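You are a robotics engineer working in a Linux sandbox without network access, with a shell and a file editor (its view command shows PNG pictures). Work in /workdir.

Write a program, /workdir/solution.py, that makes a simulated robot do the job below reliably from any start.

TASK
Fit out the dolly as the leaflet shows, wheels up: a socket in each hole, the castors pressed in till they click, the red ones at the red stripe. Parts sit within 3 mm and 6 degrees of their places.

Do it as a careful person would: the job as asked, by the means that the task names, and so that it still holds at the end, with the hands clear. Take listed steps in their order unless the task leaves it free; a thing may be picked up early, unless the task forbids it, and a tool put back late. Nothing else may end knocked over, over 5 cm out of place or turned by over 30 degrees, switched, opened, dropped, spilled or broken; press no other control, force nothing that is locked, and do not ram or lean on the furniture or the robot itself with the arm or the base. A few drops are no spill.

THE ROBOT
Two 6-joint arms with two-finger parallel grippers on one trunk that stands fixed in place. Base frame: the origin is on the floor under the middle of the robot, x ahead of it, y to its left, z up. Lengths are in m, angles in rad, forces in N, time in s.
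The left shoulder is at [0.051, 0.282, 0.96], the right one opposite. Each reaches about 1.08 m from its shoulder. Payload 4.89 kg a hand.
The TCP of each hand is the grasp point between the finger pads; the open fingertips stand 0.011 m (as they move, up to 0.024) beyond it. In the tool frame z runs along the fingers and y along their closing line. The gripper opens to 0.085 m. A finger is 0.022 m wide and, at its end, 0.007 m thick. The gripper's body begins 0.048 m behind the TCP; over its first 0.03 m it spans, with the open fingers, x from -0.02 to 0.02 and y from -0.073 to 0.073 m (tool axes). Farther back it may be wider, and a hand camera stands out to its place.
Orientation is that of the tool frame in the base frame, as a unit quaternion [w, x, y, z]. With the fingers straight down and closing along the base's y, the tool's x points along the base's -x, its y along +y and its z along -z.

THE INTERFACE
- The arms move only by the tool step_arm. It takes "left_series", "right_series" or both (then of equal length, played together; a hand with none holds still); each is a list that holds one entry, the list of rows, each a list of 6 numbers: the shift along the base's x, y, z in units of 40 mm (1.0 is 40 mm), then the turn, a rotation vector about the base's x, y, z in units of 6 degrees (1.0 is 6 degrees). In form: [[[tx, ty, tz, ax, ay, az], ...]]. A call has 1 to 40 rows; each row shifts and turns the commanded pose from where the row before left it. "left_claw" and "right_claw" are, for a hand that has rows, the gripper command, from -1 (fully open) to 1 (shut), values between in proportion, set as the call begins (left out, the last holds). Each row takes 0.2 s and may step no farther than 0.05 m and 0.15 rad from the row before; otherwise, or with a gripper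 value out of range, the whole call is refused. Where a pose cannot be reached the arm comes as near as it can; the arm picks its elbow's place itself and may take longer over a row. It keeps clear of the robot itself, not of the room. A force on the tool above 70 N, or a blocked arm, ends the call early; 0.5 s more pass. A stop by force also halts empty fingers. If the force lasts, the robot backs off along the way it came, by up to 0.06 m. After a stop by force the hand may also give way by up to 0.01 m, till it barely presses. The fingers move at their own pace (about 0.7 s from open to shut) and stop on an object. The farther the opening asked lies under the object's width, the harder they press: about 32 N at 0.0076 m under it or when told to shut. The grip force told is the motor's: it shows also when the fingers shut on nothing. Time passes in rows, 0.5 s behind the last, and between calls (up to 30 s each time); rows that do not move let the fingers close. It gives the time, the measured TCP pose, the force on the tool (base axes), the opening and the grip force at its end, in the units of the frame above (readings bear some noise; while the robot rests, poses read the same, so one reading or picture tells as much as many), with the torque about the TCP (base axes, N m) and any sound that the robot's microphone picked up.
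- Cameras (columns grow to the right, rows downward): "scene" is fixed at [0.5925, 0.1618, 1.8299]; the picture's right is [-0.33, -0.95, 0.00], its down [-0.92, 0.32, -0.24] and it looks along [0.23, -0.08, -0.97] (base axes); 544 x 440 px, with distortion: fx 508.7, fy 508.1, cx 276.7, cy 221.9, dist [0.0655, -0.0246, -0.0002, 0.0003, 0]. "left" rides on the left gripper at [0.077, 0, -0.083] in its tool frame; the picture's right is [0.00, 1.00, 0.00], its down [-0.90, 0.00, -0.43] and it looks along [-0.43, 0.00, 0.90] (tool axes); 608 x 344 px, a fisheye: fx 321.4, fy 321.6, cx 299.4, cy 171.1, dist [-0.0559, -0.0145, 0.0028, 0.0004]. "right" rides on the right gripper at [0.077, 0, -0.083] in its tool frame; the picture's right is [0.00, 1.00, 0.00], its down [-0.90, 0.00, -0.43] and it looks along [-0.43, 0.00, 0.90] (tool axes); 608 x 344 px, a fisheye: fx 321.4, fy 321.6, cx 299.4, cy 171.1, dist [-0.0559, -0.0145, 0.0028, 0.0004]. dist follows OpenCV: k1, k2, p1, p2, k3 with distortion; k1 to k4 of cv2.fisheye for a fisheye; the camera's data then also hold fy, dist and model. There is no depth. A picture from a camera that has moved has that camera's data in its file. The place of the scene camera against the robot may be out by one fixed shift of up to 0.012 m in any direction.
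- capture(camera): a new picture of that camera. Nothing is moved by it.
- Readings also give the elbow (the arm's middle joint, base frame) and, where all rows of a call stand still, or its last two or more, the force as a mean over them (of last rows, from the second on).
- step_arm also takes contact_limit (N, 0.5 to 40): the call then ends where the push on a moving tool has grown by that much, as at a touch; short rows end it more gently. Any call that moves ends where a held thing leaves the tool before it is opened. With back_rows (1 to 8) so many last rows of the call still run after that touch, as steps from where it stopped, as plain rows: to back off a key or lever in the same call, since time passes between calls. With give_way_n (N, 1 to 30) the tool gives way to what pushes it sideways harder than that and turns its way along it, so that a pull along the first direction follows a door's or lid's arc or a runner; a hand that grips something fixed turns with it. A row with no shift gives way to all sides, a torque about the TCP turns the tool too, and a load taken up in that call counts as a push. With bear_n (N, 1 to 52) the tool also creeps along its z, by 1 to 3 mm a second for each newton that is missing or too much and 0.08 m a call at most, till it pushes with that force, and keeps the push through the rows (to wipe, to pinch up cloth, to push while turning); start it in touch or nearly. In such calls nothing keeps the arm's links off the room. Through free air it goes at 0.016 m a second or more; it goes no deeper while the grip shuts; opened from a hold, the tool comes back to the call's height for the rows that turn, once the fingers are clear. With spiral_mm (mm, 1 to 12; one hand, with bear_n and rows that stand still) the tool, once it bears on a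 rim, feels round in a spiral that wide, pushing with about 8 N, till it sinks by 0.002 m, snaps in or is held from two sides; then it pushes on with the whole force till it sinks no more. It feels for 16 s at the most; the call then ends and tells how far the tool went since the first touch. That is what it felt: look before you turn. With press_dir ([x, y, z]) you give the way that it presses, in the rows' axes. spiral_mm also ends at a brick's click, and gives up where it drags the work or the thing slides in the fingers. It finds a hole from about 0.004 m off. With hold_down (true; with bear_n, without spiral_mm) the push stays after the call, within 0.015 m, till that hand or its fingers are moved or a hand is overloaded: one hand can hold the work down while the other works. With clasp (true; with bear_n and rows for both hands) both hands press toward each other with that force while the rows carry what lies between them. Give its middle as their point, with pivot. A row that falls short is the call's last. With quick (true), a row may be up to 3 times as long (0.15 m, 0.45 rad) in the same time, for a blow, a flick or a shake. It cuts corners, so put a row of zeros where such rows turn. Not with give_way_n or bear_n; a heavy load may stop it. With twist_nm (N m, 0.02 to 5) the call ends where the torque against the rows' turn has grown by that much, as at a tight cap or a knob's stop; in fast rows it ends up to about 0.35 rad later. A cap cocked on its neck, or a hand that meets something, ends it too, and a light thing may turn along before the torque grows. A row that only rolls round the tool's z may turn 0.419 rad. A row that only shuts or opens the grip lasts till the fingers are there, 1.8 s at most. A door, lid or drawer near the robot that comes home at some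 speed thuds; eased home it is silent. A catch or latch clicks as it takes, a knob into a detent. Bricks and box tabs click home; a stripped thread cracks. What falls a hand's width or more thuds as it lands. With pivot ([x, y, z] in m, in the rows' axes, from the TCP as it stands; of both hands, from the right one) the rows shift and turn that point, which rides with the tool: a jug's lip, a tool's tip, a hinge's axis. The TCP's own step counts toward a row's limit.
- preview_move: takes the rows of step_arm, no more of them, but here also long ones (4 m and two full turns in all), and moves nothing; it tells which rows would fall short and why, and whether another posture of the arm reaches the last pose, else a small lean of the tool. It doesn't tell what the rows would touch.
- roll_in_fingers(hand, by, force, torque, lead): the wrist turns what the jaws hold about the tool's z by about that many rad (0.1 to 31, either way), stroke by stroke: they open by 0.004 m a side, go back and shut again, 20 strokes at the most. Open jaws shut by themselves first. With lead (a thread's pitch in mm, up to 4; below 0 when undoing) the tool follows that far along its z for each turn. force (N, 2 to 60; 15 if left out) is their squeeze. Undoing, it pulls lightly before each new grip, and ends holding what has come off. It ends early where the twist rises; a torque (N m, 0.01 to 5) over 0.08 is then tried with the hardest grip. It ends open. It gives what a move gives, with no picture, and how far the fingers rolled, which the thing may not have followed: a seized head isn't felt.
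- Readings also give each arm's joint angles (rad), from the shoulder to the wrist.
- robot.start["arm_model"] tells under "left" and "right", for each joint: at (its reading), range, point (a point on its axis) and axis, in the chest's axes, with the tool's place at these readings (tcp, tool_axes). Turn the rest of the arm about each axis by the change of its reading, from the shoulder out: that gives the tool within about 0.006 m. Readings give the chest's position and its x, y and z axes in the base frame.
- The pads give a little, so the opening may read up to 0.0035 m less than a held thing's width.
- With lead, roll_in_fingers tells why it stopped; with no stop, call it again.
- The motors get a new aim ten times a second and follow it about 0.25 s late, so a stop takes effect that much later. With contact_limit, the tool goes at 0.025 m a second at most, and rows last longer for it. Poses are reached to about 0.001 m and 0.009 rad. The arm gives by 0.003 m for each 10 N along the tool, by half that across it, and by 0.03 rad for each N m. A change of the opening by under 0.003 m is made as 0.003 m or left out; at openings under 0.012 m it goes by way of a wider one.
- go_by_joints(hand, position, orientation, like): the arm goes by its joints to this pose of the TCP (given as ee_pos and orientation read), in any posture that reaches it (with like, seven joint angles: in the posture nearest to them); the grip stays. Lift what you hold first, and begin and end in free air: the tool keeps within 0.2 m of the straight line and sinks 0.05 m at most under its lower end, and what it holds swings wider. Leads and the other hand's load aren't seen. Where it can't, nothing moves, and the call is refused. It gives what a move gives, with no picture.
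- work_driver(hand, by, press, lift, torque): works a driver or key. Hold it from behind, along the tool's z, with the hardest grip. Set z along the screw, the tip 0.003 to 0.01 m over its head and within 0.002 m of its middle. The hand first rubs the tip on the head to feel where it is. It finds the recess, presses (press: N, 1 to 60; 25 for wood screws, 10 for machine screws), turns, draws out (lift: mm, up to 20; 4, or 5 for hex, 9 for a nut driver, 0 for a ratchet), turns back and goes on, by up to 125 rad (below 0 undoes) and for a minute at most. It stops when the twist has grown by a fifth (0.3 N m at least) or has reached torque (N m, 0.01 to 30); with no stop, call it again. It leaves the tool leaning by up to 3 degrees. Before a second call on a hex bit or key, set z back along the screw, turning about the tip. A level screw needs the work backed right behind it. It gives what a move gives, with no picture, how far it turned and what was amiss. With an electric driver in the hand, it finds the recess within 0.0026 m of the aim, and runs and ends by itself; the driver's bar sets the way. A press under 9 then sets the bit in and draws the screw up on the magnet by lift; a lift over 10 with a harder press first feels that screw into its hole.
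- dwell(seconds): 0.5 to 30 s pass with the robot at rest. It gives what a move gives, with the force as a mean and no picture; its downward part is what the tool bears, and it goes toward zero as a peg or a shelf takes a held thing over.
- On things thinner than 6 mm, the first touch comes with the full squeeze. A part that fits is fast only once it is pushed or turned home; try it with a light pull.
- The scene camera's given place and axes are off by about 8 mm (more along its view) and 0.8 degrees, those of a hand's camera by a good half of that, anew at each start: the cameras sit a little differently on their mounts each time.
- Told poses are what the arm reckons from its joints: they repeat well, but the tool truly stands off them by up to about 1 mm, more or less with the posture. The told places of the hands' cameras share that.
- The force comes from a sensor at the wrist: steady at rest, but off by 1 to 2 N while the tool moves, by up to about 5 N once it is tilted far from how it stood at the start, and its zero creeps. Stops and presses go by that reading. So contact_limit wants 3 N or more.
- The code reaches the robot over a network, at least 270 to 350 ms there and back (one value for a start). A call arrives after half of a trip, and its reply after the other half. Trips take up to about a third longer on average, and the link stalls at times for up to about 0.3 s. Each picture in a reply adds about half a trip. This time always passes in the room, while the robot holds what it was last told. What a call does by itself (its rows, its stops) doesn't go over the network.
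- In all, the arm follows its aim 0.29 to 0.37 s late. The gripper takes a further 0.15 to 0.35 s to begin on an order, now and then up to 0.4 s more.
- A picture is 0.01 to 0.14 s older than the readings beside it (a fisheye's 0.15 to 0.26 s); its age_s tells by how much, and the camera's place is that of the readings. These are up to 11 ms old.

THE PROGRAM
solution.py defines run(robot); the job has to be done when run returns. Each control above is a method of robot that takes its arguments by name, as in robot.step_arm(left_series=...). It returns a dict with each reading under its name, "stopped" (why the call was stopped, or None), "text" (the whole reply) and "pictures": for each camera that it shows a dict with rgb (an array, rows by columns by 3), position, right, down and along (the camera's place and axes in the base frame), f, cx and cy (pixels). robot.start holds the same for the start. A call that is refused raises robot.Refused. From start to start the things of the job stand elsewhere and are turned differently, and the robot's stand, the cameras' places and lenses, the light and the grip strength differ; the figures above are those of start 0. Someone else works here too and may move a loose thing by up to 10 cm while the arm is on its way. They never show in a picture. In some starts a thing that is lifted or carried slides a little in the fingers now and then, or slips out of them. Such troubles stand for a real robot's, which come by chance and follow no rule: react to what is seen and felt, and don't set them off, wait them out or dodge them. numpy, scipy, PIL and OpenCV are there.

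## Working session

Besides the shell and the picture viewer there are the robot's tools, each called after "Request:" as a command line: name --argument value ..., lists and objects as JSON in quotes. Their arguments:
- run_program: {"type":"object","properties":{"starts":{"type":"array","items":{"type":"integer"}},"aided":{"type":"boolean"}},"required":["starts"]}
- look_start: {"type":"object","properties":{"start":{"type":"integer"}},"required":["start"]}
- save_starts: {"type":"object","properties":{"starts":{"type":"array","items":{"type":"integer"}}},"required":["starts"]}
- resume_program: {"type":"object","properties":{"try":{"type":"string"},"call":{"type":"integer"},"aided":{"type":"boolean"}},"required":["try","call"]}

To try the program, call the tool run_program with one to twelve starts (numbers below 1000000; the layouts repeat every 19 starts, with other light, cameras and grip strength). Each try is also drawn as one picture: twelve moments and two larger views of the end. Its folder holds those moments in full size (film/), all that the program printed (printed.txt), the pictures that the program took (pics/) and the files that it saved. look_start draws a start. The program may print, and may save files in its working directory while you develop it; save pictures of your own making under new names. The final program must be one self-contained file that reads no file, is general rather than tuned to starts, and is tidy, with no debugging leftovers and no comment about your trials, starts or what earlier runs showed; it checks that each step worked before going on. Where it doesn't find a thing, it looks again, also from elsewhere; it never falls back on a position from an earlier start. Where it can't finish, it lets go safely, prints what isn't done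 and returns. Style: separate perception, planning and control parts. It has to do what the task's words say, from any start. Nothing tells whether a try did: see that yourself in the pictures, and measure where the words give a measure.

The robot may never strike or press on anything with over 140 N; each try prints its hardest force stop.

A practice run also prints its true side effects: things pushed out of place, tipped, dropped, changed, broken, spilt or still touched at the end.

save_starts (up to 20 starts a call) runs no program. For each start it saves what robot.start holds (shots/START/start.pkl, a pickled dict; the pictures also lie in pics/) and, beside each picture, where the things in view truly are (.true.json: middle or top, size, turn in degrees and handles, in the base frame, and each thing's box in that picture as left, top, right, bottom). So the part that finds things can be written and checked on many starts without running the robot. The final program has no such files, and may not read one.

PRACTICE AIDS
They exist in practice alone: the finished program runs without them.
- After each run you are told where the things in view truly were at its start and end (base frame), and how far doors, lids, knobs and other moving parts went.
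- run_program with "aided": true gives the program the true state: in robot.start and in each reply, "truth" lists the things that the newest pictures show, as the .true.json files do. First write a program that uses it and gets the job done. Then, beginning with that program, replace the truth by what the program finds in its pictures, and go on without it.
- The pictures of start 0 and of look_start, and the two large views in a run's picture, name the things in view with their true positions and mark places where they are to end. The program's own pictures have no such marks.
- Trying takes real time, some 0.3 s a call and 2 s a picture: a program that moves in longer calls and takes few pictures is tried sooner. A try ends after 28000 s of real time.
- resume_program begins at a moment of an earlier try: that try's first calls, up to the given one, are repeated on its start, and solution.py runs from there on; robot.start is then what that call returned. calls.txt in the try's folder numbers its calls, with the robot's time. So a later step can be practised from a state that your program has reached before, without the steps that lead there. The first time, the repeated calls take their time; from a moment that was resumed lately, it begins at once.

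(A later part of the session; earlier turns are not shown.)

```bash
cd /workdir; cat src/c_planning.py
```

```text
# =====================================================================================
# Planning
# =====================================================================================

def ramp(value, free, full):
    """0 up to `free`, 1 at `full`, rising with the square between and beyond."""
    return np.maximum((value - free) / (full - free), 0) ** 2


class Chain:
    """Kinematics of one arm: a turret, three parallel joints, and a wrist of two.

    The right arm is the mirror image of the left one.
    """

    UPPER_ARM, FOREARM, OFFSET, WRIST, HAND = 0.425, 0.392, 0.134, 0.1, 0.242

    def __init__(self, start, side):
        model = start["arm_model"][side]
        chest = frame(np.array(start["chest axes"]).T, start["chest position"])
        self.side = side
        self.sign = 1 if side == "left" else -1
        self.mirror = np.diag([1.0, self.sign, 1, 1])
        self.foot = shift(spot(chest, np.array(model["point"][0]))) @ self.mirror
        self.limits = np.delete(model["range"], 2, axis=0)

    def joints(self, tools):
        """Joint angles with the elbow up; beyond its reach the arm is given as stretched."""
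        local = inverse(self.foot) @ tools @ self.mirror
        wrist = spot(local, -self.HAND * Z)
        span = np.maximum(length(wrist[..., :2]), self.OFFSET)
        heading = np.arctan2(wrist[..., 1], wrist[..., 0]) + np.arcsin(self.OFFSET / span)
        local = turn(Z, -heading) @ local
        along = local[..., :3, 2]
        pitch = np.arctan2(-along[..., 0], -along[..., 2])
        swing = np.arcsin(np.clip(along[..., 1], -1, 1))
        link = turn(Y, pitch)[..., :3, 0]
        roll = np.arctan2((local[..., :3, 1] * link).sum(-1), -(local[..., :3, 0] * link).sum(-1))
        end = spot(local, -self.HAND * Z) - self.WRIST * link
        square = end[..., 0] ** 2 + end[..., 2] ** 2 - self.UPPER_ARM ** 2 - self.FOREARM ** 2
        elbow = np.arccos(np.clip(square / (2 * self.UPPER_ARM * self.FOREARM), -1, 1))
        shoulder = np.arctan2(end[..., 0], end[..., 2]) - np.arctan2(
            self.FOREARM * np.sin(elbow), self.UPPER_ARM + self.FOREARM * np.cos(elbow))
        return np.stack([-heading, shoulder, elbow, shoulder + elbow - pitch,
                         swing + np.pi / 2, -roll], -1)

    def links(self, joints):
        """Poses at the elbow, at the forearm's end, at the wrist's middle, and of the tool."""
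        turret, shoulder, elbow, bend, swing, roll = np.moveaxis(joints, -1, 0)
        upper = self.foot @ turn(Z, -turret) @ turn(Y, shoulder) @ shift(self.UPPER_ARM * Z)
        fore = upper @ turn(Y, elbow) @ shift(self.FOREARM * Z)
        wrist = fore @ turn(Y, -bend) @ shift((self.WRIST, -self.OFFSET, 0))
        tool = (wrist @ turn(X, swing - np.pi / 2) @ turn(Z, roll) @ turn(Y, np.pi)
                @ shift(self.HAND * Z) @ self.mirror)
        return upper, fore, wrist, tool

    def balls(self, joints):
        """Middles of balls, ARM_RADIUS large, that stand for the arm behind the hand."""
        upper, fore, wrist, _ = self.links(joints)
        return np.stack([spot(upper, -0.04 * Y), spot(upper, -0.13 * Y),
                         spot(fore, -self.FOREARM / 2 * Z), spot(fore, 0 * Z),
                         spot(wrist, -self.WRIST * X), spot(wrist, 0 * Z)], -2)

    def strain(self, joints):
        """How awkward a posture is; infinite where the arm could not be trusted to get there."""
        room = np.minimum(joints - self.limits[:, 0], self.limits[:, 1] - joints).min(-1)
        elbow, swing = joints[..., 2], np.abs(joints[..., 4] - np.pi / 2)
        cost = ramp(elbow, 0.9, 0.35) + ramp(swing, 0.8, 1.15) + ramp(room, 0.2, 0.05)
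        return np.where((elbow > 0.3) & (swing < 1.2) & (room > 0.04), cost, np.inf)

    def can_follow(self, joints):
        inside = (joints > self.limits[:, 0] + 0.01) & (joints < self.limits[:, 1] - 0.01)
        smooth = np.abs(np.diff(joints, axis=0)).max() < 0.5
        return smooth and inside[1:].all() and joints[1:, 2].min() > 0.2


class Room:
    """What the arm has to keep off. Gaps wider than FAR are given as FAR."""

    FAR, ARM_RADIUS = 0.02, 0.07
    RIMS = np.concatenate([solid.edge_points[solid.edge_points[:, 2] > 0.004]
                           for solid in BOARD.solids + DECK.solids if solid.colour == WOOD])

    def __init__(self, board, parts):
        self.board, self.to_board = board, inverse(board)
        skins = [moved(part.pose, part.kind.shape.skin) for part in parts]
        self.points = np.concatenate([moved(board, self.RIMS)] + skins)
        self.tree = cKDTree(self.points)

    def block_gaps(self, poses, points):
        """For each pose, the least gap between the points that it carries and the fixed things."""
        placed = moved(self.to_board @ poses, points)
        low = np.nonzero(placed[..., 2] < 0.03 + self.FAR)
        gaps = box_gaps(placed, KEEP_OUT_BLOCKS).min((0, 2), initial=self.FAR)
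        np.minimum.at(gaps, low[0], box_gaps(placed[low], FIXED_BLOCKS).min(0))
        return gaps

    def hand_gaps(self, tools, opening):
        boxes = hand_blocks(round(opening * 1000))
        gaps = self.block_gaps(tools, hand_corners(round(opening * 1000)))
        middles = spot(tools, -0.07 * Z)
        reach = 0.16 + length(middles - middles.mean(0)).max()
        near = self.points[length(self.points - middles.mean(0)) < reach]
        near = np.c_[near, np.ones(len(near))].astype(np.float32)
        x, y, z = (inverse(tools)[:, axis].astype(np.float32) @ near.T for axis in range(3))
        y = np.abs(y)
        tool, point = np.nonzero((z < boxes[0, 1, 2] + self.FAR) & (y < 0.075 + self.FAR)
                                 & (np.abs(x) < np.where(z < -0.06, 0.1, 0.02) + self.FAR))
        local = np.c_[x[tool, point], y[tool, point], z[tool, point]]
        np.minimum.at(gaps, tool, box_gaps(local, boxes).min(0))
        return gaps

    def arm_gaps(self, chain, joints):
        balls = chain.balls(joints)
        fixed = box_gaps(moved(self.to_board, balls), np.r_[FIXED_BLOCKS, KEEP_OUT_BLOCKS]).min(0)
        loose = self.tree.query(balls, distance_upper_bound=self.ARM_RADIUS + self.FAR)[0]
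        return np.minimum(np.minimum(fixed, loose).min(-1) - self.ARM_RADIUS, self.FAR)

    def part_gaps(self, kind, poses):
        points = kind.shape.skin[::3]
        loose = self.tree.query(moved(poses, points), distance_upper_bound=self.FAR)[0]
        return np.minimum(self.block_gaps(poses, points), loose.min(-1))


def line(first, last, count=12):
    """Poses along the straight way from one pose to another."""
    share = np.linspace(0, 1, count)
    rotation = turn(turn_between(first, last), share)[:, :3, :3] @ first[:3, :3]
    return frame(rotation, first[:3, 3] + share[:, None] * (last[:3, 3] - first[:3, 3]))


def path_gaps(chain, room, path, opening, load=None):
    """Gaps along a path, or None if the arm cannot follow it."""
    joints = chain.joints(path)
    if not chain.can_follow(joints):
        return None
    gaps = np.minimum(room.hand_gaps(path, opening), room.arm_gaps(chain, joints))
    if load is not None:
        gaps = np.minimum(gaps, room.part_gaps(load.kind, path @ load.pose))
    return gaps


def find_path(chain, room, start, goal, opening, load=None):
    """The lowest roomy way between two poses: up, across as the joints would turn, and down."""
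    best, best_gap = None, 0.002
    for rise, straight in product((0, 0.025, 0.05, 0.08, 0.12, 0.17), (True, False)):
        ends = np.array([start, goal])
        ends[:, 2, 3] = np.maximum(ends[:, 2, 3], ends[:, 2, 3].min() + rise)
        across = chain.links(np.linspace(*chain.joints(ends), 48))[3]
        if straight:
            across[:, :3, :3] = np.concatenate([ends[:1], across[1:-1], ends[1:]])[:, :3, :3]
            across[:, :3, 3] = np.linspace(*ends[:, :3, 3], len(across))
        path = np.concatenate([line(start, ends[0], 4), across, line(ends[1], goal, 4)])
        gaps = path_gaps(chain, room, path, opening, load)
        if gaps is None:
            continue
        from_ends = np.minimum(length(path[:, :3, 3] - start[:3, 3]) + Room.FAR - gaps[0],
                               length(path[:, :3, 3] - goal[:3, 3]) + Room.FAR - gaps[-1])
        allowance = np.maximum(Room.FAR - gaps[[0, -1]].min() - from_ends / 3, 0)
        gap = (gaps + allowance).min()
        if gap > best_gap:
            best, best_gap = path, gap
        if gap > 0.9 * Room.FAR:
            break
    return best


# The tool pointing down with its camera on the robot's side, in the board's frame.
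POINTING_DOWN = frame(np.array([-Y, -X, -Z]).T)


def viewpoints(chain, room, target, distance, lean, roll):
    """Free poses from which the camera sees the target, those most like the wish first.

    The wish is the tool's lean away from the robot and its roll, both in degrees.
    """
    changes = np.array(list(product((0, 12, 24, 36, -12), (0, 15, -15), (0, 25, -25))))
    leans, sways, rolls = ((changes + (lean, 0, roll * chain.sign)) * DEGREE).T
    tools = room.board @ turn(X, leans) @ turn(Y, sways) @ POINTING_DOWN @ turn(Z, rolls)
    aim = spot(CAMERA_MOUNT, distance * unit(Z - 0.08 * Y))
    tools[:, :3, 3] += target - spot(tools, aim)
    joints = chain.joints(tools)
    costs = length(changes / (20, 20, 40)) + chain.strain(joints)
    gaps = np.minimum(room.hand_gaps(tools, WIDE_OPEN), room.arm_gaps(chain, joints))
    return [tools[k] for k in np.argsort(costs) if np.isfinite(costs[k]) and gaps[k] > 0.015]


def resting_pose(chain):
    """Fingers down, drawn back from the bench on the arm's own side."""
    return frame(np.diag([-1.0, 1, -1]), (0.42, 0.3 * chain.sign, 1.06))


PLAY = 0.006  # how much wider than a part the fingers open at the least
BACK_OFF, LIFT = 0.07, 0.045


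@dataclass
class Grasps:
    """Ways to hold a part: the tool's poses in its frame, the widths held, and what each costs."""
    tools: np.ndarray
    widths: np.ndarray
    costs: np.ndarray


def pinch(centre, closing, width, lean, roll, depth):
    """The tool's pose with the fingertips `depth` beyond the centre; unleant it points down."""
    across = np.cross(closing, -Z)
    axes = frame(np.array([unit(across), closing, np.cross(unit(across), closing)]).T, centre)
    return axes @ turn(Y, lean * DEGREE) @ turn(Z, roll * DEGREE) @ shift((depth - fingertip(width)) * Z)


def socket_pinches():
    for lean, depth in product(range(-90, 91, 10), (0, 0.002, 0.005, 0.008)):
        cost = 0.5 * (depth < 0.002) + ramp(abs(lean), 0, 60)
        yield pinch(SOCKET.centre, Y, 2 * FLANGE_RADIUS, lean, 0, depth), 2 * FLANGE_RADIUS, cost
    for lean, depth in product(range(90, 271, 15), (0.002, 0.005)):
        yield pinch(-0.012 * Z, Y, 2 * BODY_RADIUS, lean, 0, depth), 2 * BODY_RADIUS, 1.0


def castor_pinches():
    for slant, lean, roll, depth in product(range(-60, 61, 15), range(-90, 91, 15), (0, 180),
                                            (0.004, 0.009, 0.015)):
        closing = turn(Y, slant * DEGREE)[:3, 0]
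        cost = ramp(abs(slant), 0, 65) + ramp(-depth, -0.015, -0.001) * np.cos(lean * DEGREE)
        yield pinch(WHEEL_CENTRE, closing, 2 * WHEEL_RADIUS, lean, roll, depth), 2 * WHEEL_RADIUS, cost
    for lean, roll, depth in product(range(-120, 121, 15), (0, 180), (0.006, 0.012, 0.018)):
        cost = 0.3 + ramp(-depth, -0.018, -0.002)
        yield pinch(WHEEL_CENTRE, Y, FORK_WIDTH, lean, roll, depth), FORK_WIDTH, cost
    for around, lean, roll, down in product(range(0, 180, 30), (-115, -90, 90, 115, 180), (0, 180),
                                            (0.015, 0.021, 0.027)):
        closing, cost = turn(Z, around * DEGREE)[:3, 0], 0.7 + ramp(down, 0.015, 0.027)
        yield pinch(-down * Z, closing, 2 * STEM_RADIUS, lean, roll, 0.007), 2 * STEM_RADIUS, cost


@lru_cache(maxsize=None)
def grasps_for(kind):
    """The pinches in which only the pads touch the part."""
    def fits(tool, width, _):
        points = moved(inverse(tool), kind.shape.skin)
        points[:, 1] = np.abs(points[:, 1])
        shut = box_gaps(points, hand_blocks(round(width * 1000))).min(1)
        coming = box_gaps(points + np.array([0, 0.02])[:, None, None] * Z,
                          hand_blocks(round((width + PLAY) * 1000)))
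        return shut[0] > -0.0005 and shut[1:].min() > 0.003 and coming.min() > 0.002

    pinches = socket_pinches() if kind is SOCKET else castor_pinches()
    return Grasps(*map(np.array, zip(*(pinch for pinch in pinches if fits(*pinch)))))


@dataclass(eq=False)
class Station:
    """Where a part is taken or left: its pose, and whether it stands in a hole there."""
    kind: Kind
    pose: np.ndarray
    in_hole: bool = False
    drop: float = 0.0  # from how high the part may be let go, to keep the fingers off the ground
    pressed: bool = False

    @property
    def poses(self):
        """All the poses that are as good: a socket may be turned about its axis."""
        return self.pose @ turn(Z, np.arange(0, 360, 15 if self.kind is SOCKET else 360) * DEGREE)

    def stances(self, chains, room, grasps, least_gap=0.0012):
        """For each arm and grasp: what it costs to hold the part here, and the tool's best pose."""
        poses = self.poses
        tools = (poses @ grasps.tools[:, None]).reshape(-1, 4, 4)
        widths = np.repeat(grasps.widths, len(poses))
        costs = np.full((len(chains), len(tools)), np.inf)
        for width in np.unique(widths):
            chosen = np.nonzero((widths == width) & (tools[:, 2, 2] < 0.1))[0]
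            rises = self.rises(tools[chosen], width)
            tools[chosen, 2, 3] += rises
            chosen, rises = chosen[rises <= self.drop], rises[rises <= self.drop]
            costs[:, chosen] = 80 * rises + stance_costs(chains, room, tools[chosen], width, least_gap)
        costs += ramp(tilt(-tools[:, :3, 2]), 0.35, 0.95 if self.pressed else 1.5)
        costs = costs.reshape(len(chains), -1, len(poses))
        best = costs.argmin(-1) + np.arange(costs.shape[1]) * len(poses)
        return costs.min(-1), tools[best]

    def rises(self, tools, width):
        if not self.drop:
            return np.zeros(len(tools))
        lowest = moved(tools, hand_corners(round(width * 1000)))
        ground = self.pose[2, 3] if self.in_hole else moved(self.pose, self.kind.shape.skin)[:, 2].min()
        return np.maximum(ground + 0.0025 - lowest[..., 2].min(1), 0)


def stance_costs(chains, room, tools, width, least_gap):
    """For each arm and pose: the cost of coming in open, shutting and lifting, or the reverse."""
    back, up = shift(-BACK_OFF * Z), shift(LIFT * Z)
    joints = [chain.joints(np.array([tools, tools @ back, up @ tools])) for chain in chains]
    costs = np.array([chain.strain(angles).max(0) for chain, angles in zip(chains, joints)])
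    gaps = np.where(np.isfinite(costs).any(0), Room.FAR, -1)
    checks = [(tools, width + PLAY), (tools, width), (shift(0.02 * Z) @ tools, width),
              (up @ tools, width), (tools @ shift(-0.025 * Z), width + PLAY), (tools @ back, width + PLAY)]
    for poses, opening in checks:
        left = gaps > least_gap
        if left.any():
            gaps[left] = np.minimum(gaps[left], room.hand_gaps(poses[left], opening))
    for cost, chain, angles in zip(costs, chains, joints):
        left = (gaps > least_gap) & np.isfinite(cost)
        left[left] = room.arm_gaps(chain, angles[:2, left]).min(0) > 0.005
        cost[~left] = np.inf
    return costs + ramp(-gaps, -0.009, -0.0015)


def free_spots(room):
    """Flat spots on the deck and on the mat where a part may be laid down."""
    spots = moved(room.board, np.array([(0, -0.02, DECK_BLOCK[1, 2])]
                                       + [(0.385 * x, -0.08 * y, 0) for x, y in SIGNS]))
    return spots[room.tree.query(spots + 0.015 * Z)[0] > 0.05]


def lying_stations(kind, room):
    """The part on its side, turned every way, on each free spot."""
    slope = np.arctan2(BODY_LENGTH, FLANGE_RADIUS - BODY_RADIUS) if kind is SOCKET else np.pi / 2
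    sides = (1,) if kind is SOCKET else (1, -1)
    for ground, side, angle in product(free_spots(room)[:3], sides, range(0, 360, 45)):
        pose = turn(Z, angle * DEGREE) @ turn(X, side * slope) @ shift(-kind.shape.middle)
        pose = shift(ground - moved(pose, kind.shape.skin)[:, 2].min() * Z) @ pose
        if room.part_gaps(kind, (shift(0.012 * Z) @ pose)[None])[0] > 0.008:
            yield Station(kind, pose, drop=0.004)


def standing_stations(kind, room, seats):
    """A castor standing, turned every way, in each of those holes that is free."""
    for seat, angle in product(seats, range(0, 360, 30)):
        pose = frame((room.board @ turn(Z, angle * DEGREE))[:3, :3], seat)
        if room.part_gaps(kind, (shift((kind.shank + 0.008) * Z) @ pose)[None])[0] > 0.005:
            yield Station(kind, pose, in_hole=True)


class Route:
    """The cheapest way to bring a part to one of the goals, by way of the stops where need be."""

    REGRASP_COST = 1.0

    def __init__(self, chains, room, part, goals, stops=(), shunned=()):
        self.part, self.goals, self.stations = part, goals, [*goals, *stops]
        grasps = grasps_for(part.kind)
        costs = np.array([station.stances(chains, room, grasps)[0] + 1.0 * (not station.in_hole)
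                          for station in self.stations])
        self.remaining = np.r_[np.zeros(len(goals)), np.full(len(stops), np.inf)]
        for _ in range(3):
            onward = (costs + self.remaining[:, None, None]).min(0) + grasps.costs
            self.remaining[len(goals):] = (costs + onward).min((1, 2))[len(goals):] + self.REGRASP_COST
        totals, tools = Station(part.kind, part.pose).stances(chains, room, grasps)
        for failed in shunned:
            totals += 2 * np.exp(-(length(turn_between(tools, failed)) / 0.4) ** 2
                                 - (length(tools[..., :3, 3] - failed[:3, 3]) / 0.03) ** 2)
        totals += onward
        self.arm, grasp = np.unravel_index(totals.argmin(), totals.shape)
        self.cost, self.width = totals.min(), grasps.widths[grasp]
        self.grasp = inverse(part.pose) @ tools[self.arm, grasp]

    def destinations(self, chain, room, load, opening):
        """Stations, best first, to which the part can go as it is really held, with the tool's pose."""
        grasps = Grasps(inverse(load.pose)[None], np.array([opening]), np.zeros(1))
        options = []
        for station, remaining in zip(self.stations, self.remaining):
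            if np.isfinite(remaining):
                costs, tools = station.stances([chain], room, grasps, least_gap=-0.0005)
                options.append((costs[0, 0] + remaining + 1.0 * (not station.in_hole), station, tools[0, 0]))
        return [option[1:] for option in sorted(options, key=lambda option: option[0])
                if np.isfinite(option[0])]


def best_opening(room, tool, width):
    """The opening that leaves the fingers most room both from the part and from other things."""
    poses = tool @ shift(np.outer((0, -0.02, -0.04), Z))
    return max((width + play for play in (0.013, 0.011, 0.009, PLAY)),
               key=lambda opening: min((opening - width) / 2, room.hand_gaps(poses, opening).min()))


def swivel_path(chain, room, start, goal, axis_point, opening):
    """The way from one pose to another by turning about an upright axis, or None."""
    angle = turn_between(start, goal)[2]
    for sweep in (angle, angle - np.copysign(2 * np.pi, angle)):
        path = twist(np.outer(np.linspace(0, sweep, 36), [0, 0, 0, 0, 0, 1]), axis_point) @ start
        gaps = path_gaps(chain, room, path, opening)
        if gaps is not None and gaps.min() > 0.002:
            return path
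    return None


def same_grasp(part, tool, grasp):
    """The tool's pose for a grasp on a part measured anew; a socket's turn does not count."""
    spins = turn(Z, np.arange(-180, 180, 0.5 if part.kind is SOCKET else 360)[::1] * DEGREE + np.pi * (part.kind is not SOCKET))
    tools = part.pose @ spins @ grasp
    return tools[length(turn_between(tools, tool)).argmin()]
```

```bash
cd /workdir; cat src/d_control.py src/e_job.py
```

```text
# =====================================================================================
# Control
# =====================================================================================

class Arm:
    """One arm with its hand and camera. Moves give True if they ran to their end."""

    ROW_SHIFT, ROW_TURN, MOST_ROWS = 0.04, 6 * DEGREE, 40
    STILL = [0.0] * 6
    STIFFNESS = 2200  # newtons for each metre that the commanded pose lies off, at the most

    def __init__(self, robot, side):
        self.robot, self.side = robot, side
        self.chain = Chain(robot.start, side)
        self.camera = Camera(robot.start["pictures"][side])
        self.sounds = []
        self.load = None
        self.drift = np.eye(4)  # the pose that the arm tells, as a change of its true pose
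        self.take_readings(robot.start)

    def take_readings(self, reply):
        w, x, y, z = reply[f"{self.side}_orientation"]
        rotation = Rotation.from_quat([x, y, z, w]).as_matrix()
        self.pose = frame(rotation, reply[f"{self.side}_ee_pos"])
        self.force = np.array(reply[f"{self.side}_contact_force"])
        self.opening = float(np.clip(reply[f"{self.side}_grip_width"], 0, WIDE_OPEN))
        self.sounds += [text for text in reply["text"].splitlines() if text.startswith("heard")]

    def heard(self, word):
        return any(word in sound for sound in self.sounds)

    def play(self, rows, opening=None, **options):
        if opening is not None:
            options[f"{self.side}_claw"] = float(np.clip(1 - 2 * opening / WIDE_OPEN, -1, 1))
        for first in range(0, len(rows), self.MOST_ROWS):
            series = {f"{self.side}_series": [rows[first:first + self.MOST_ROWS]]}
            reply = self.robot.step_arm(**series, **options)
            self.take_readings(reply)
            if reply["stopped"]:
                return False
        return True

    def follow(self, path, stride=0.035, swing=0.13, **options):
        """Go along the poses, by at most `stride` and `swing` a row, easing in and out."""
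        path = np.concatenate([self.pose[None], path])
        effort = np.maximum(length(np.diff(path[:, :3, 3], axis=0)) / stride,
                            length(turn_between(path[:-1], path[1:])) / swing) + 1e-9
        marks = np.r_[0, np.cumsum(effort)]
        pace = np.r_[0.4, np.ones(max(int(np.ceil(marks[-1] - 0.8)), 0)), 0.4]
        index = np.interp(np.r_[0, np.cumsum(pace)] / pace.sum() * marks[-1], marks,
                          np.arange(len(path)))
        before = np.minimum(index.astype(int), len(path) - 2)
        first, last, share = path[before], path[before + 1], index - before
        poses = turn(turn_between(first, last), share) @ first
        places = first[:, :3, 3] + share[:, None] * (last[:, :3, 3] - first[:, :3, 3])
        rows = np.c_[np.diff(places, axis=0) / self.ROW_SHIFT,
                     turn_between(poses[:-1], poses[1:]) / self.ROW_TURN]
        return self.play(rows.tolist() + [self.STILL] * 2, **options)

    def go(self, pose, **options):
        return self.follow(pose[None], **options)

    def is_at(self, pose):
        return (length(self.pose[:3, 3] - pose[:3, 3]) < 0.004
                and length(turn_between(self.pose, pose)) < 2 * DEGREE)

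    def grip(self, opening):
        self.play([self.STILL] * 4, opening)

    def feel_to(self, pose, limit=6.0, stride=0.005):
        """Go straight to a pose, but stop at a touch."""
        return self.go(pose, stride=stride, contact_limit=limit)

    def push(self, offset):
        steps = max(1, int(np.ceil(length(offset) / 0.004)))
        return self.play([[*(offset / steps / self.ROW_SHIFT).tolist(), 0, 0, 0]] * steps + [self.STILL] * 2)

    def lower_into(self, seated):
        """Lower the load into a hole, feeling for it if it meets the rim. Gives the way left."""
        for _ in range(3):
            self.feel_to(frame(seated[:3, :3], [*self.pose[:2, 3], seated[2, 3] - 0.0015]), 4, 0.0025)
            if self.pose[2, 3] - seated[2, 3] < 0.003 or self.opening < 0.005:
                break
            before = self.pose[2, 3]
            self.play([self.STILL] * 4, bear_n=10, spiral_mm=4, press_dir=[0, 0, -1])
            if before - self.pose[2, 3] < 0.002:
                break
        return self.pose[2, 3] - seated[2, 3]

    def press_to_click(self):
        """Press the load down, harder step by step, until it clicks; then ease off."""
        self.sounds.clear()
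        rest = self.force[2]
        for step in [0.006] + [0.003] * 12:
            if not self.push(-step * Z) or self.heard("snap") or self.force[2] - rest > 42:
                break
        for _ in range(4):
            if self.force[2] - rest < 3:
                break
            self.push((self.force[2] - rest - 1) / self.STIFFNESS * Z)
        return self.heard("snap") and not self.heard("pop")

    def view(self):
        picture = self.robot.capture(camera=self.side)["pictures"][self.side]
        return View(self.camera, picture, self.pose[:3, 3], self.opening)


# =====================================================================================
# The job
# =====================================================================================

class Setback(Exception):
    """A move did not go as planned. The job frees the hand, looks again and goes on."""


class Stuck(Exception):
    """The job cannot go on."""


# Views as (how far out on the arm's own side, how far ahead, distance, lean, roll).
SURVEY = [(0.3, -0.02, 0.32, 0, 0), (0.3, 0, 0.31, 0, 90), (0.27, 0, 0.3, 20, 155),
          (0.28, 0, 0.31, 0, -90), (0.08, 0, 0.3, 15, 0)]
WIDER_SURVEY = [(0.45, -0.1, 0.3, 0, 45), (0.45, 0.08, 0.3, 15, -45), (0.4, 0, 0.33, 10, 135),
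                (0.25, 0.13, 0.3, 20, 60), (0.15, 0.1, 0.3, 20, -60), (0.15, -0.12, 0.3, 0, 120)]
INSPECTION = [(0.1, 0, 0.27, 5, 0), (0.1, 0, 0.27, 15, 90), (0.08, 0, 0.27, 15, -110)]


@dataclass(eq=False)
class Step:
    """One part to be fitted: a kind, and which of that kind's places."""
    kind: Kind
    index: int
    clicked: bool = False


class Job:
    MOST_MOVES = 60

    def __init__(self, robot):
        self.robot = robot
        self.arms = [Arm(robot, side) for side in ("left", "right")]
        self.scene = None
        self.steps = [Step(kind, index) for kind in (SOCKET, GREY_CASTOR, RED_CASTOR)
                      for index in range(kind.count)]
        self.shunned = []  # poses of the tool at which a grasp has failed
        self.trouble_spot = None

    def do(self):
        self.find_everything()
        inspected = False
        for _ in range(self.MOST_MOVES):
            step = next((step for step in self.steps if not self.is_done(step)), None)
            if step is None and inspected:
                return
            inspected = step is None
            try:
                self.inspect() if step is None else self.advance(step)
            except Setback as setback:
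                print(f"Looking again: {setback}.")
                inspected = False
                self.free_hand()
                self.look_again()
        raise Stuck("too many attempts have failed")

    def finish(self):
        """Leave the hands empty and clear, and tell what is not done."""
        if self.scene is not None:
            self.free_hand()
            self.rest()
        for step in self.steps:
            if self.scene is None or not self.is_done(step):
                print(f"Not done: {step.kind.name} {step.index + 1} of {step.kind.count}.")

    # What is done

    def place_of(self, step):
        return self.scene.places(step.kind)[step.index]

    def part_at(self, kind, place):
        """The part of that kind that stands in the hole of a place, if any."""
        return next((part for part in self.scene.parts if part.kind is kind
                     and length(part.pose[:3, 3] - place[:3, 3]) < 0.006
                     and tilt(part.pose[:3, 2]) < 10 * DEGREE), None)

    def is_done(self, step):
        place = self.place_of(step)
        part = self.part_at(step.kind, place)
        if part is None or length(part.pose[:3, 3] - place[:3, 3]) > 0.0025:
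            return False
        if step.kind is SOCKET:
            return tilt(part.pose[:3, 2]) < 5 * DEGREE
        return step.clicked and length(turn_between(part.pose, place)) < 5.5 * DEGREE

    # Moving about

    def room(self, without=None):
        return Room(self.scene.board, [part for part in self.scene.parts if part is not without])

    def use(self, arm):
        """Only one arm is over the bench at a time."""
        if arm is not self.arm:
            self.rest()
            self.arm = arm

    def rest(self):
        if not self.travel(resting_pose(self.arm.chain)):
            self.arm.feel_to(shift(0.08 * Z) @ self.arm.pose)
            self.travel(resting_pose(self.arm.chain))

    def travel(self, goal, opening=None):
        """Take a free way to a pose; the opening, if given, is set before. True on arrival."""
        arm = self.arm
        if opening is None and arm.is_at(goal):
            return True
        path = find_path(arm.chain, self.room(), arm.pose, goal, max(arm.opening, opening or 0), arm.load)
        pace = {} if arm.load is None else {"stride": 0.025, "swing": 0.1}
        return path is not None and arm.follow(path, opening=opening, **pace) and arm.is_at(goal)

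    # Looking

    def look(self):
        """A view from where the hand is, which also tells how the arm's readings are off there."""
        view = self.scene.register(self.arm.view(), self.arm.load)
        self.arm.drift = view.told @ inverse(view.tool)
        return view

    def visit(self, arm, wishes):
        """Bring the arm's camera to each of the wished views that it can reach."""
        self.use(arm)
        for aside, ahead, *wish in wishes:
            target = spot(self.scene.board, np.array([-aside * arm.chain.sign, ahead, 0.01]))
            if any(self.travel(pose) for pose in viewpoints(arm.chain, self.room(), target, *wish)[:5]):
                if arm.opening < WIDE_OPEN - 0.005:
                    arm.grip(WIDE_OPEN)
                yield arm

    def find_everything(self):
        views = [View(Camera(picture), picture) for picture in self.robot.start["pictures"].values()]
        for arm in self.arms:
            arm.go(resting_pose(arm.chain))
        for attempt in range(3):
            board, agreement = find_board(views)
            if agreement > 0.15:
                self.scene = Scene(board, board)
                views = [arm.view() for each in self.arms for arm in self.visit(each, SURVEY)]
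                board, deck, support = calibrate(views, board, find_deck(views, board))
                if support > 0.5:
                    self.scene = Scene(board, deck)
                    self.scene.update(views)
                    return self.search(views, [WIDER_SURVEY])
                self.rest()
            picture = self.robot.capture(camera="scene")["pictures"]["scene"]
            views = views[3 * (attempt == 0):] + [View(Camera(picture), picture)]
            for arm in self.arms:
                arm.go(shift(0.06 * Z) @ turn(Y, 0) @ resting_pose(arm.chain) @ turn(Y, 0.3 + 0.15 * attempt))
                views.append(arm.view())
        self.scene = None
        raise Stuck("the deck was not found")

    def search(self, views, surveys):
        """Go on looking, with either arm, until all the parts are found."""
        for wishes, arm in product(surveys, sorted(self.arms, key=lambda arm: arm is not self.arm)):
            if len(self.scene.parts) < len(self.steps):
                views += [self.look() for _ in self.visit(arm, wishes)]
                self.scene.update(views)

    def look_again(self):
        """Look round the spot where things went wrong, and farther if a part is still missing."""
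        x, y, _ = spot(inverse(self.scene.board), self.trouble_spot)
        wishes = [(-x * self.arm.chain.sign, y, 0.28, lean, roll)
                  for lean, roll in ((0, 0), (10, 100), (10, -100))]
        views = [self.look() for _ in self.visit(self.arm, wishes)]
        self.scene.update(views)
        self.search(views, [SURVEY, WIDER_SURVEY])

    def inspect(self):
        views = [self.look() for arm in sorted(self.arms, key=lambda arm: arm is not self.arm)
                 for _ in self.visit(arm, INSPECTION)]
        self.scene.update(views)
        self.search(views, [SURVEY, WIDER_SURVEY])

    # Choosing the next move

    def loose_parts(self):
        fitted = [self.part_at(step.kind, self.place_of(step)) for step in self.steps if self.is_done(step)]
        return [part for part in self.scene.parts if part not in fitted]

    def route(self, part, goals, stops):
        return Route([arm.chain for arm in self.arms], self.room(part), part, goals, stops, self.shunned)

    def resting_places(self, part):
        """Where a part may be put down on its way."""
        room, stations = self.room(part), []
        if part.kind is not SOCKET:
            stations += standing_stations(part.kind, room, moved(self.scene.board, CASTOR_RACK_HOLES))
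        return stations + list(lying_stations(part.kind, room))

    def choose_route(self, step):
        """The best way to get on with a step: by way of its own hole alone, or of other stops."""
        kind, place = step.kind, self.place_of(step)
        goal = Station(kind, place, True, drop=0.011 * (kind is SOCKET), pressed=kind is not SOCKET)
        standing = self.part_at(kind, place)
        parts = [standing] if standing else [part for part in self.loose_parts() if part.kind is kind]
        if not parts:
            raise Stuck(f"a {kind.name} is nowhere to be seen")
        for roundabout, good_enough in ((False, 4), (True, np.inf)):
            routes = []
            for part in parts:
                stops = [] if kind is SOCKET else list(standing_stations(kind, self.room(part), [place[:3, 3]]))
                routes.append(self.route(part, [goal], stops + (self.resting_places(part) if roundabout else [])))
            best = min(routes, key=lambda route: route.cost + 5 * length(route.part.centre - place[:3, 3]))
            if best.cost < good_enough:
                return best
        return self.route_to_clear(parts)

    def route_to_clear(self, hemmed_in):
        """A way to move off a loose part that keeps the fingers from the wanted ones."""
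        for wanted, part in product(hemmed_in, self.loose_parts()):
            if part is not wanted and length(part.centre - wanted.centre) < 0.1:
                goals = [station for station in self.resting_places(part)
                         if length(station.pose[:3, 3] - wanted.centre) > 0.12]
                route = self.route(part, goals, []) if goals else None
                if route is not None and np.isfinite(route.cost):
                    return route
        raise Stuck(f"there is no way to take hold of a {hemmed_in[0].kind.name}")

    # Handling a part

    def advance(self, step):
        """Bring a part one move nearer to the step's place."""
        step.clicked = False
        route = self.choose_route(step)
        place = self.place_of(step)
        swivels = step.kind is not SOCKET and route.part is self.part_at(step.kind, place)
        self.use(self.arms[route.arm])
        self.take(route)
        station = self.swivel(route) if swivels else None
        if station is None:
            self.lift()
            station = self.deliver(route)
        if station.pressed:
            step.clicked = self.arm.press_to_click()
        self.leave(station)

    def take(self, route):
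        arm, part = self.arm, route.part
        self.trouble_spot = part.centre
        room, grasp = self.room(part), route.grasp
        opening = best_opening(room, part.pose @ grasp, route.width)
        self.shunned.append(part.pose @ grasp)
        if not self.travel(part.pose @ grasp @ shift(-BACK_OFF * Z), opening):
            raise Setback(f"the hand did not get to the {part.kind.name}")
        tool = part.pose @ grasp
        if not self.scene.confirm(part, self.look()):
            self.shunned.pop()
            self.scene.parts.remove(part)
            raise Setback(f"the {part.kind.name} is not where it was")
        tool = arm.drift @ same_grasp(part, tool, grasp)
        if not (arm.feel_to(tool @ shift(-0.04 * Z)) and arm.feel_to(tool, stride=0.004)):
            raise Setback(f"the fingers met something on their way round the {part.kind.name}")
        arm.grip(0)
        if abs(arm.opening - route.width) > 0.004:
            arm.grip(opening)
            raise Setback(f"the fingers did not shut on the {part.kind.name} as they should")
        self.shunned.pop()
        self.scene.parts.remove(part)
        arm.load = Part(part.kind, inverse(arm.pose) @ arm.drift @ part.pose)

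    def check_load(self):
        """Make sure that the part is still held, and measure how."""
        arm = self.arm
        self.trouble_spot = arm.pose[:3, 3]
        if arm.opening < 0.005:
            raise Setback(f"the {arm.load.kind.name} has left the fingers")
        pose = self.scene.find_held(arm.load, self.look())
        if pose is None:
            raise Setback(f"it does not show how the {arm.load.kind.name} is held")
        arm.load.pose = pose

    def lift(self):
        arm = self.arm
        top = shift(LIFT * Z) @ arm.pose
        if not arm.feel_to(top, 12) and arm.opening > 0.005 and not arm.feel_to(top, 12):
            raise Setback(f"the {arm.load.kind.name} does not come free")
        self.check_load()

    def swivel(self, route):
        """Turn a castor that stands in its socket to its final direction, if the arm can."""
        arm, goal = self.arm, route.goals[0]
        if not any(station is goal for station, _ in route.destinations(arm.chain, self.room(), arm.load, arm.opening)):
            return None
        for _ in range(3):
            wanted = arm.drift @ goal.pose @ inverse(arm.load.pose)
            path = swivel_path(arm.chain, self.room(), arm.pose, wanted, spot(arm.drift, goal.pose[:3, 3]), arm.opening)
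            if path is None:
                return None
            arm.follow(path, stride=0.01, swing=0.1)
            self.check_load()
            if abs(turn_between(arm.pose @ arm.load.pose, arm.drift @ goal.pose)[2]) < 2 * DEGREE:
                return goal
        raise Setback("the castor does not turn as it should")

    def deliver(self, route):
        """Carry the part to the best station for it, and lower it there."""
        arm, kind = self.arm, self.arm.load.kind
        for _ in range(5):
            for station, tool in route.destinations(arm.chain, self.room(), arm.load, arm.opening)[:4]:
                hover = shift(((kind.shank if station.in_hole else 0.01) + 0.012) * Z)
                if find_path(arm.chain, self.room(), arm.pose, hover @ tool, arm.opening, arm.load) is not None:
                    break
            else:
                raise Setback(f"the {kind.name} cannot be put in as it is held")
            pose = tool @ arm.load.pose
            arrived = self.travel(hover @ tool)
            self.check_load()
            if not arrived or kind.discord(tool @ arm.load.pose, pose) > 0.004:
                continue
            tool = arm.drift @ pose @ inverse(arm.load.pose)
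            arm.feel_to(shift(-0.006 * Z) @ hover @ tool)
            if not station.in_hole:
                arm.feel_to(shift(-0.002 * Z) @ tool, 4, 0.0025)
                return station
            if arm.lower_into(tool) < 0.005 and arm.opening > 0.005:
                return station
            if arm.opening > 0.005:
                arm.feel_to(hover @ tool, 12)
            self.check_load()
        raise Setback(f"the {kind.name} does not go into its hole")

    def let_go(self):
        """Open the fingers just enough, and draw them back."""
        arm = self.arm
        true_pose = inverse(arm.drift) @ arm.pose
        arm.grip(min(best_opening(self.room(), true_pose, arm.opening), WIDE_OPEN))
        arm.load = None
        arm.feel_to(arm.pose @ shift(-BACK_OFF * Z), 10)

    def leave(self, station):
        """Let go of the part at a station, and see that it stays there."""
        arm = self.arm
        pose = inverse(arm.drift) @ arm.pose @ arm.load.pose
        if station.in_hole:
            pose = frame(turn(Z, np.arctan2(pose[1, 0], pose[0, 0]))[:3, :3], station.pose[:3, 3])
        part = Part(arm.load.kind, pose)
        self.trouble_spot = part.centre
        self.let_go()
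        self.scene.parts.append(part)
        if not station.in_hole:
            self.look_again()
        elif not self.scene.confirm(part, self.look()):
            self.scene.parts.remove(part)
            raise Setback(f"the {part.kind.name} does not show where it was left")

    def free_hand(self):
        """Put down whatever the hand still holds, as gently as may be, and draw back."""
        arm = self.arm
        if arm.load is not None and arm.opening > 0.005:
            room = self.room()
            for ground in free_spots(room):
                below = moved(arm.pose @ arm.load.pose, arm.load.kind.shape.skin)
                hover = shift(ground + 0.04 * Z - [*below.mean(0)[:2], below[:, 2].min()]) @ arm.pose
                if self.travel(hover):
                    break
            arm.feel_to(shift(-0.15 * Z) @ arm.pose, 4, 0.004)
            self.trouble_spot = arm.pose[:3, 3]
            self.let_go()
        elif arm.pose[2, 3] < self.scene.board[2, 3] + 0.11:
            arm.feel_to(arm.pose @ shift(-0.05 * Z), 10)
        arm.load = None


def run(robot):
    job = Job(robot)
    try:
        job.do()
    except Stuck as reason:
        print(f"Stopping: {reason}.")
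    job.finish()
```

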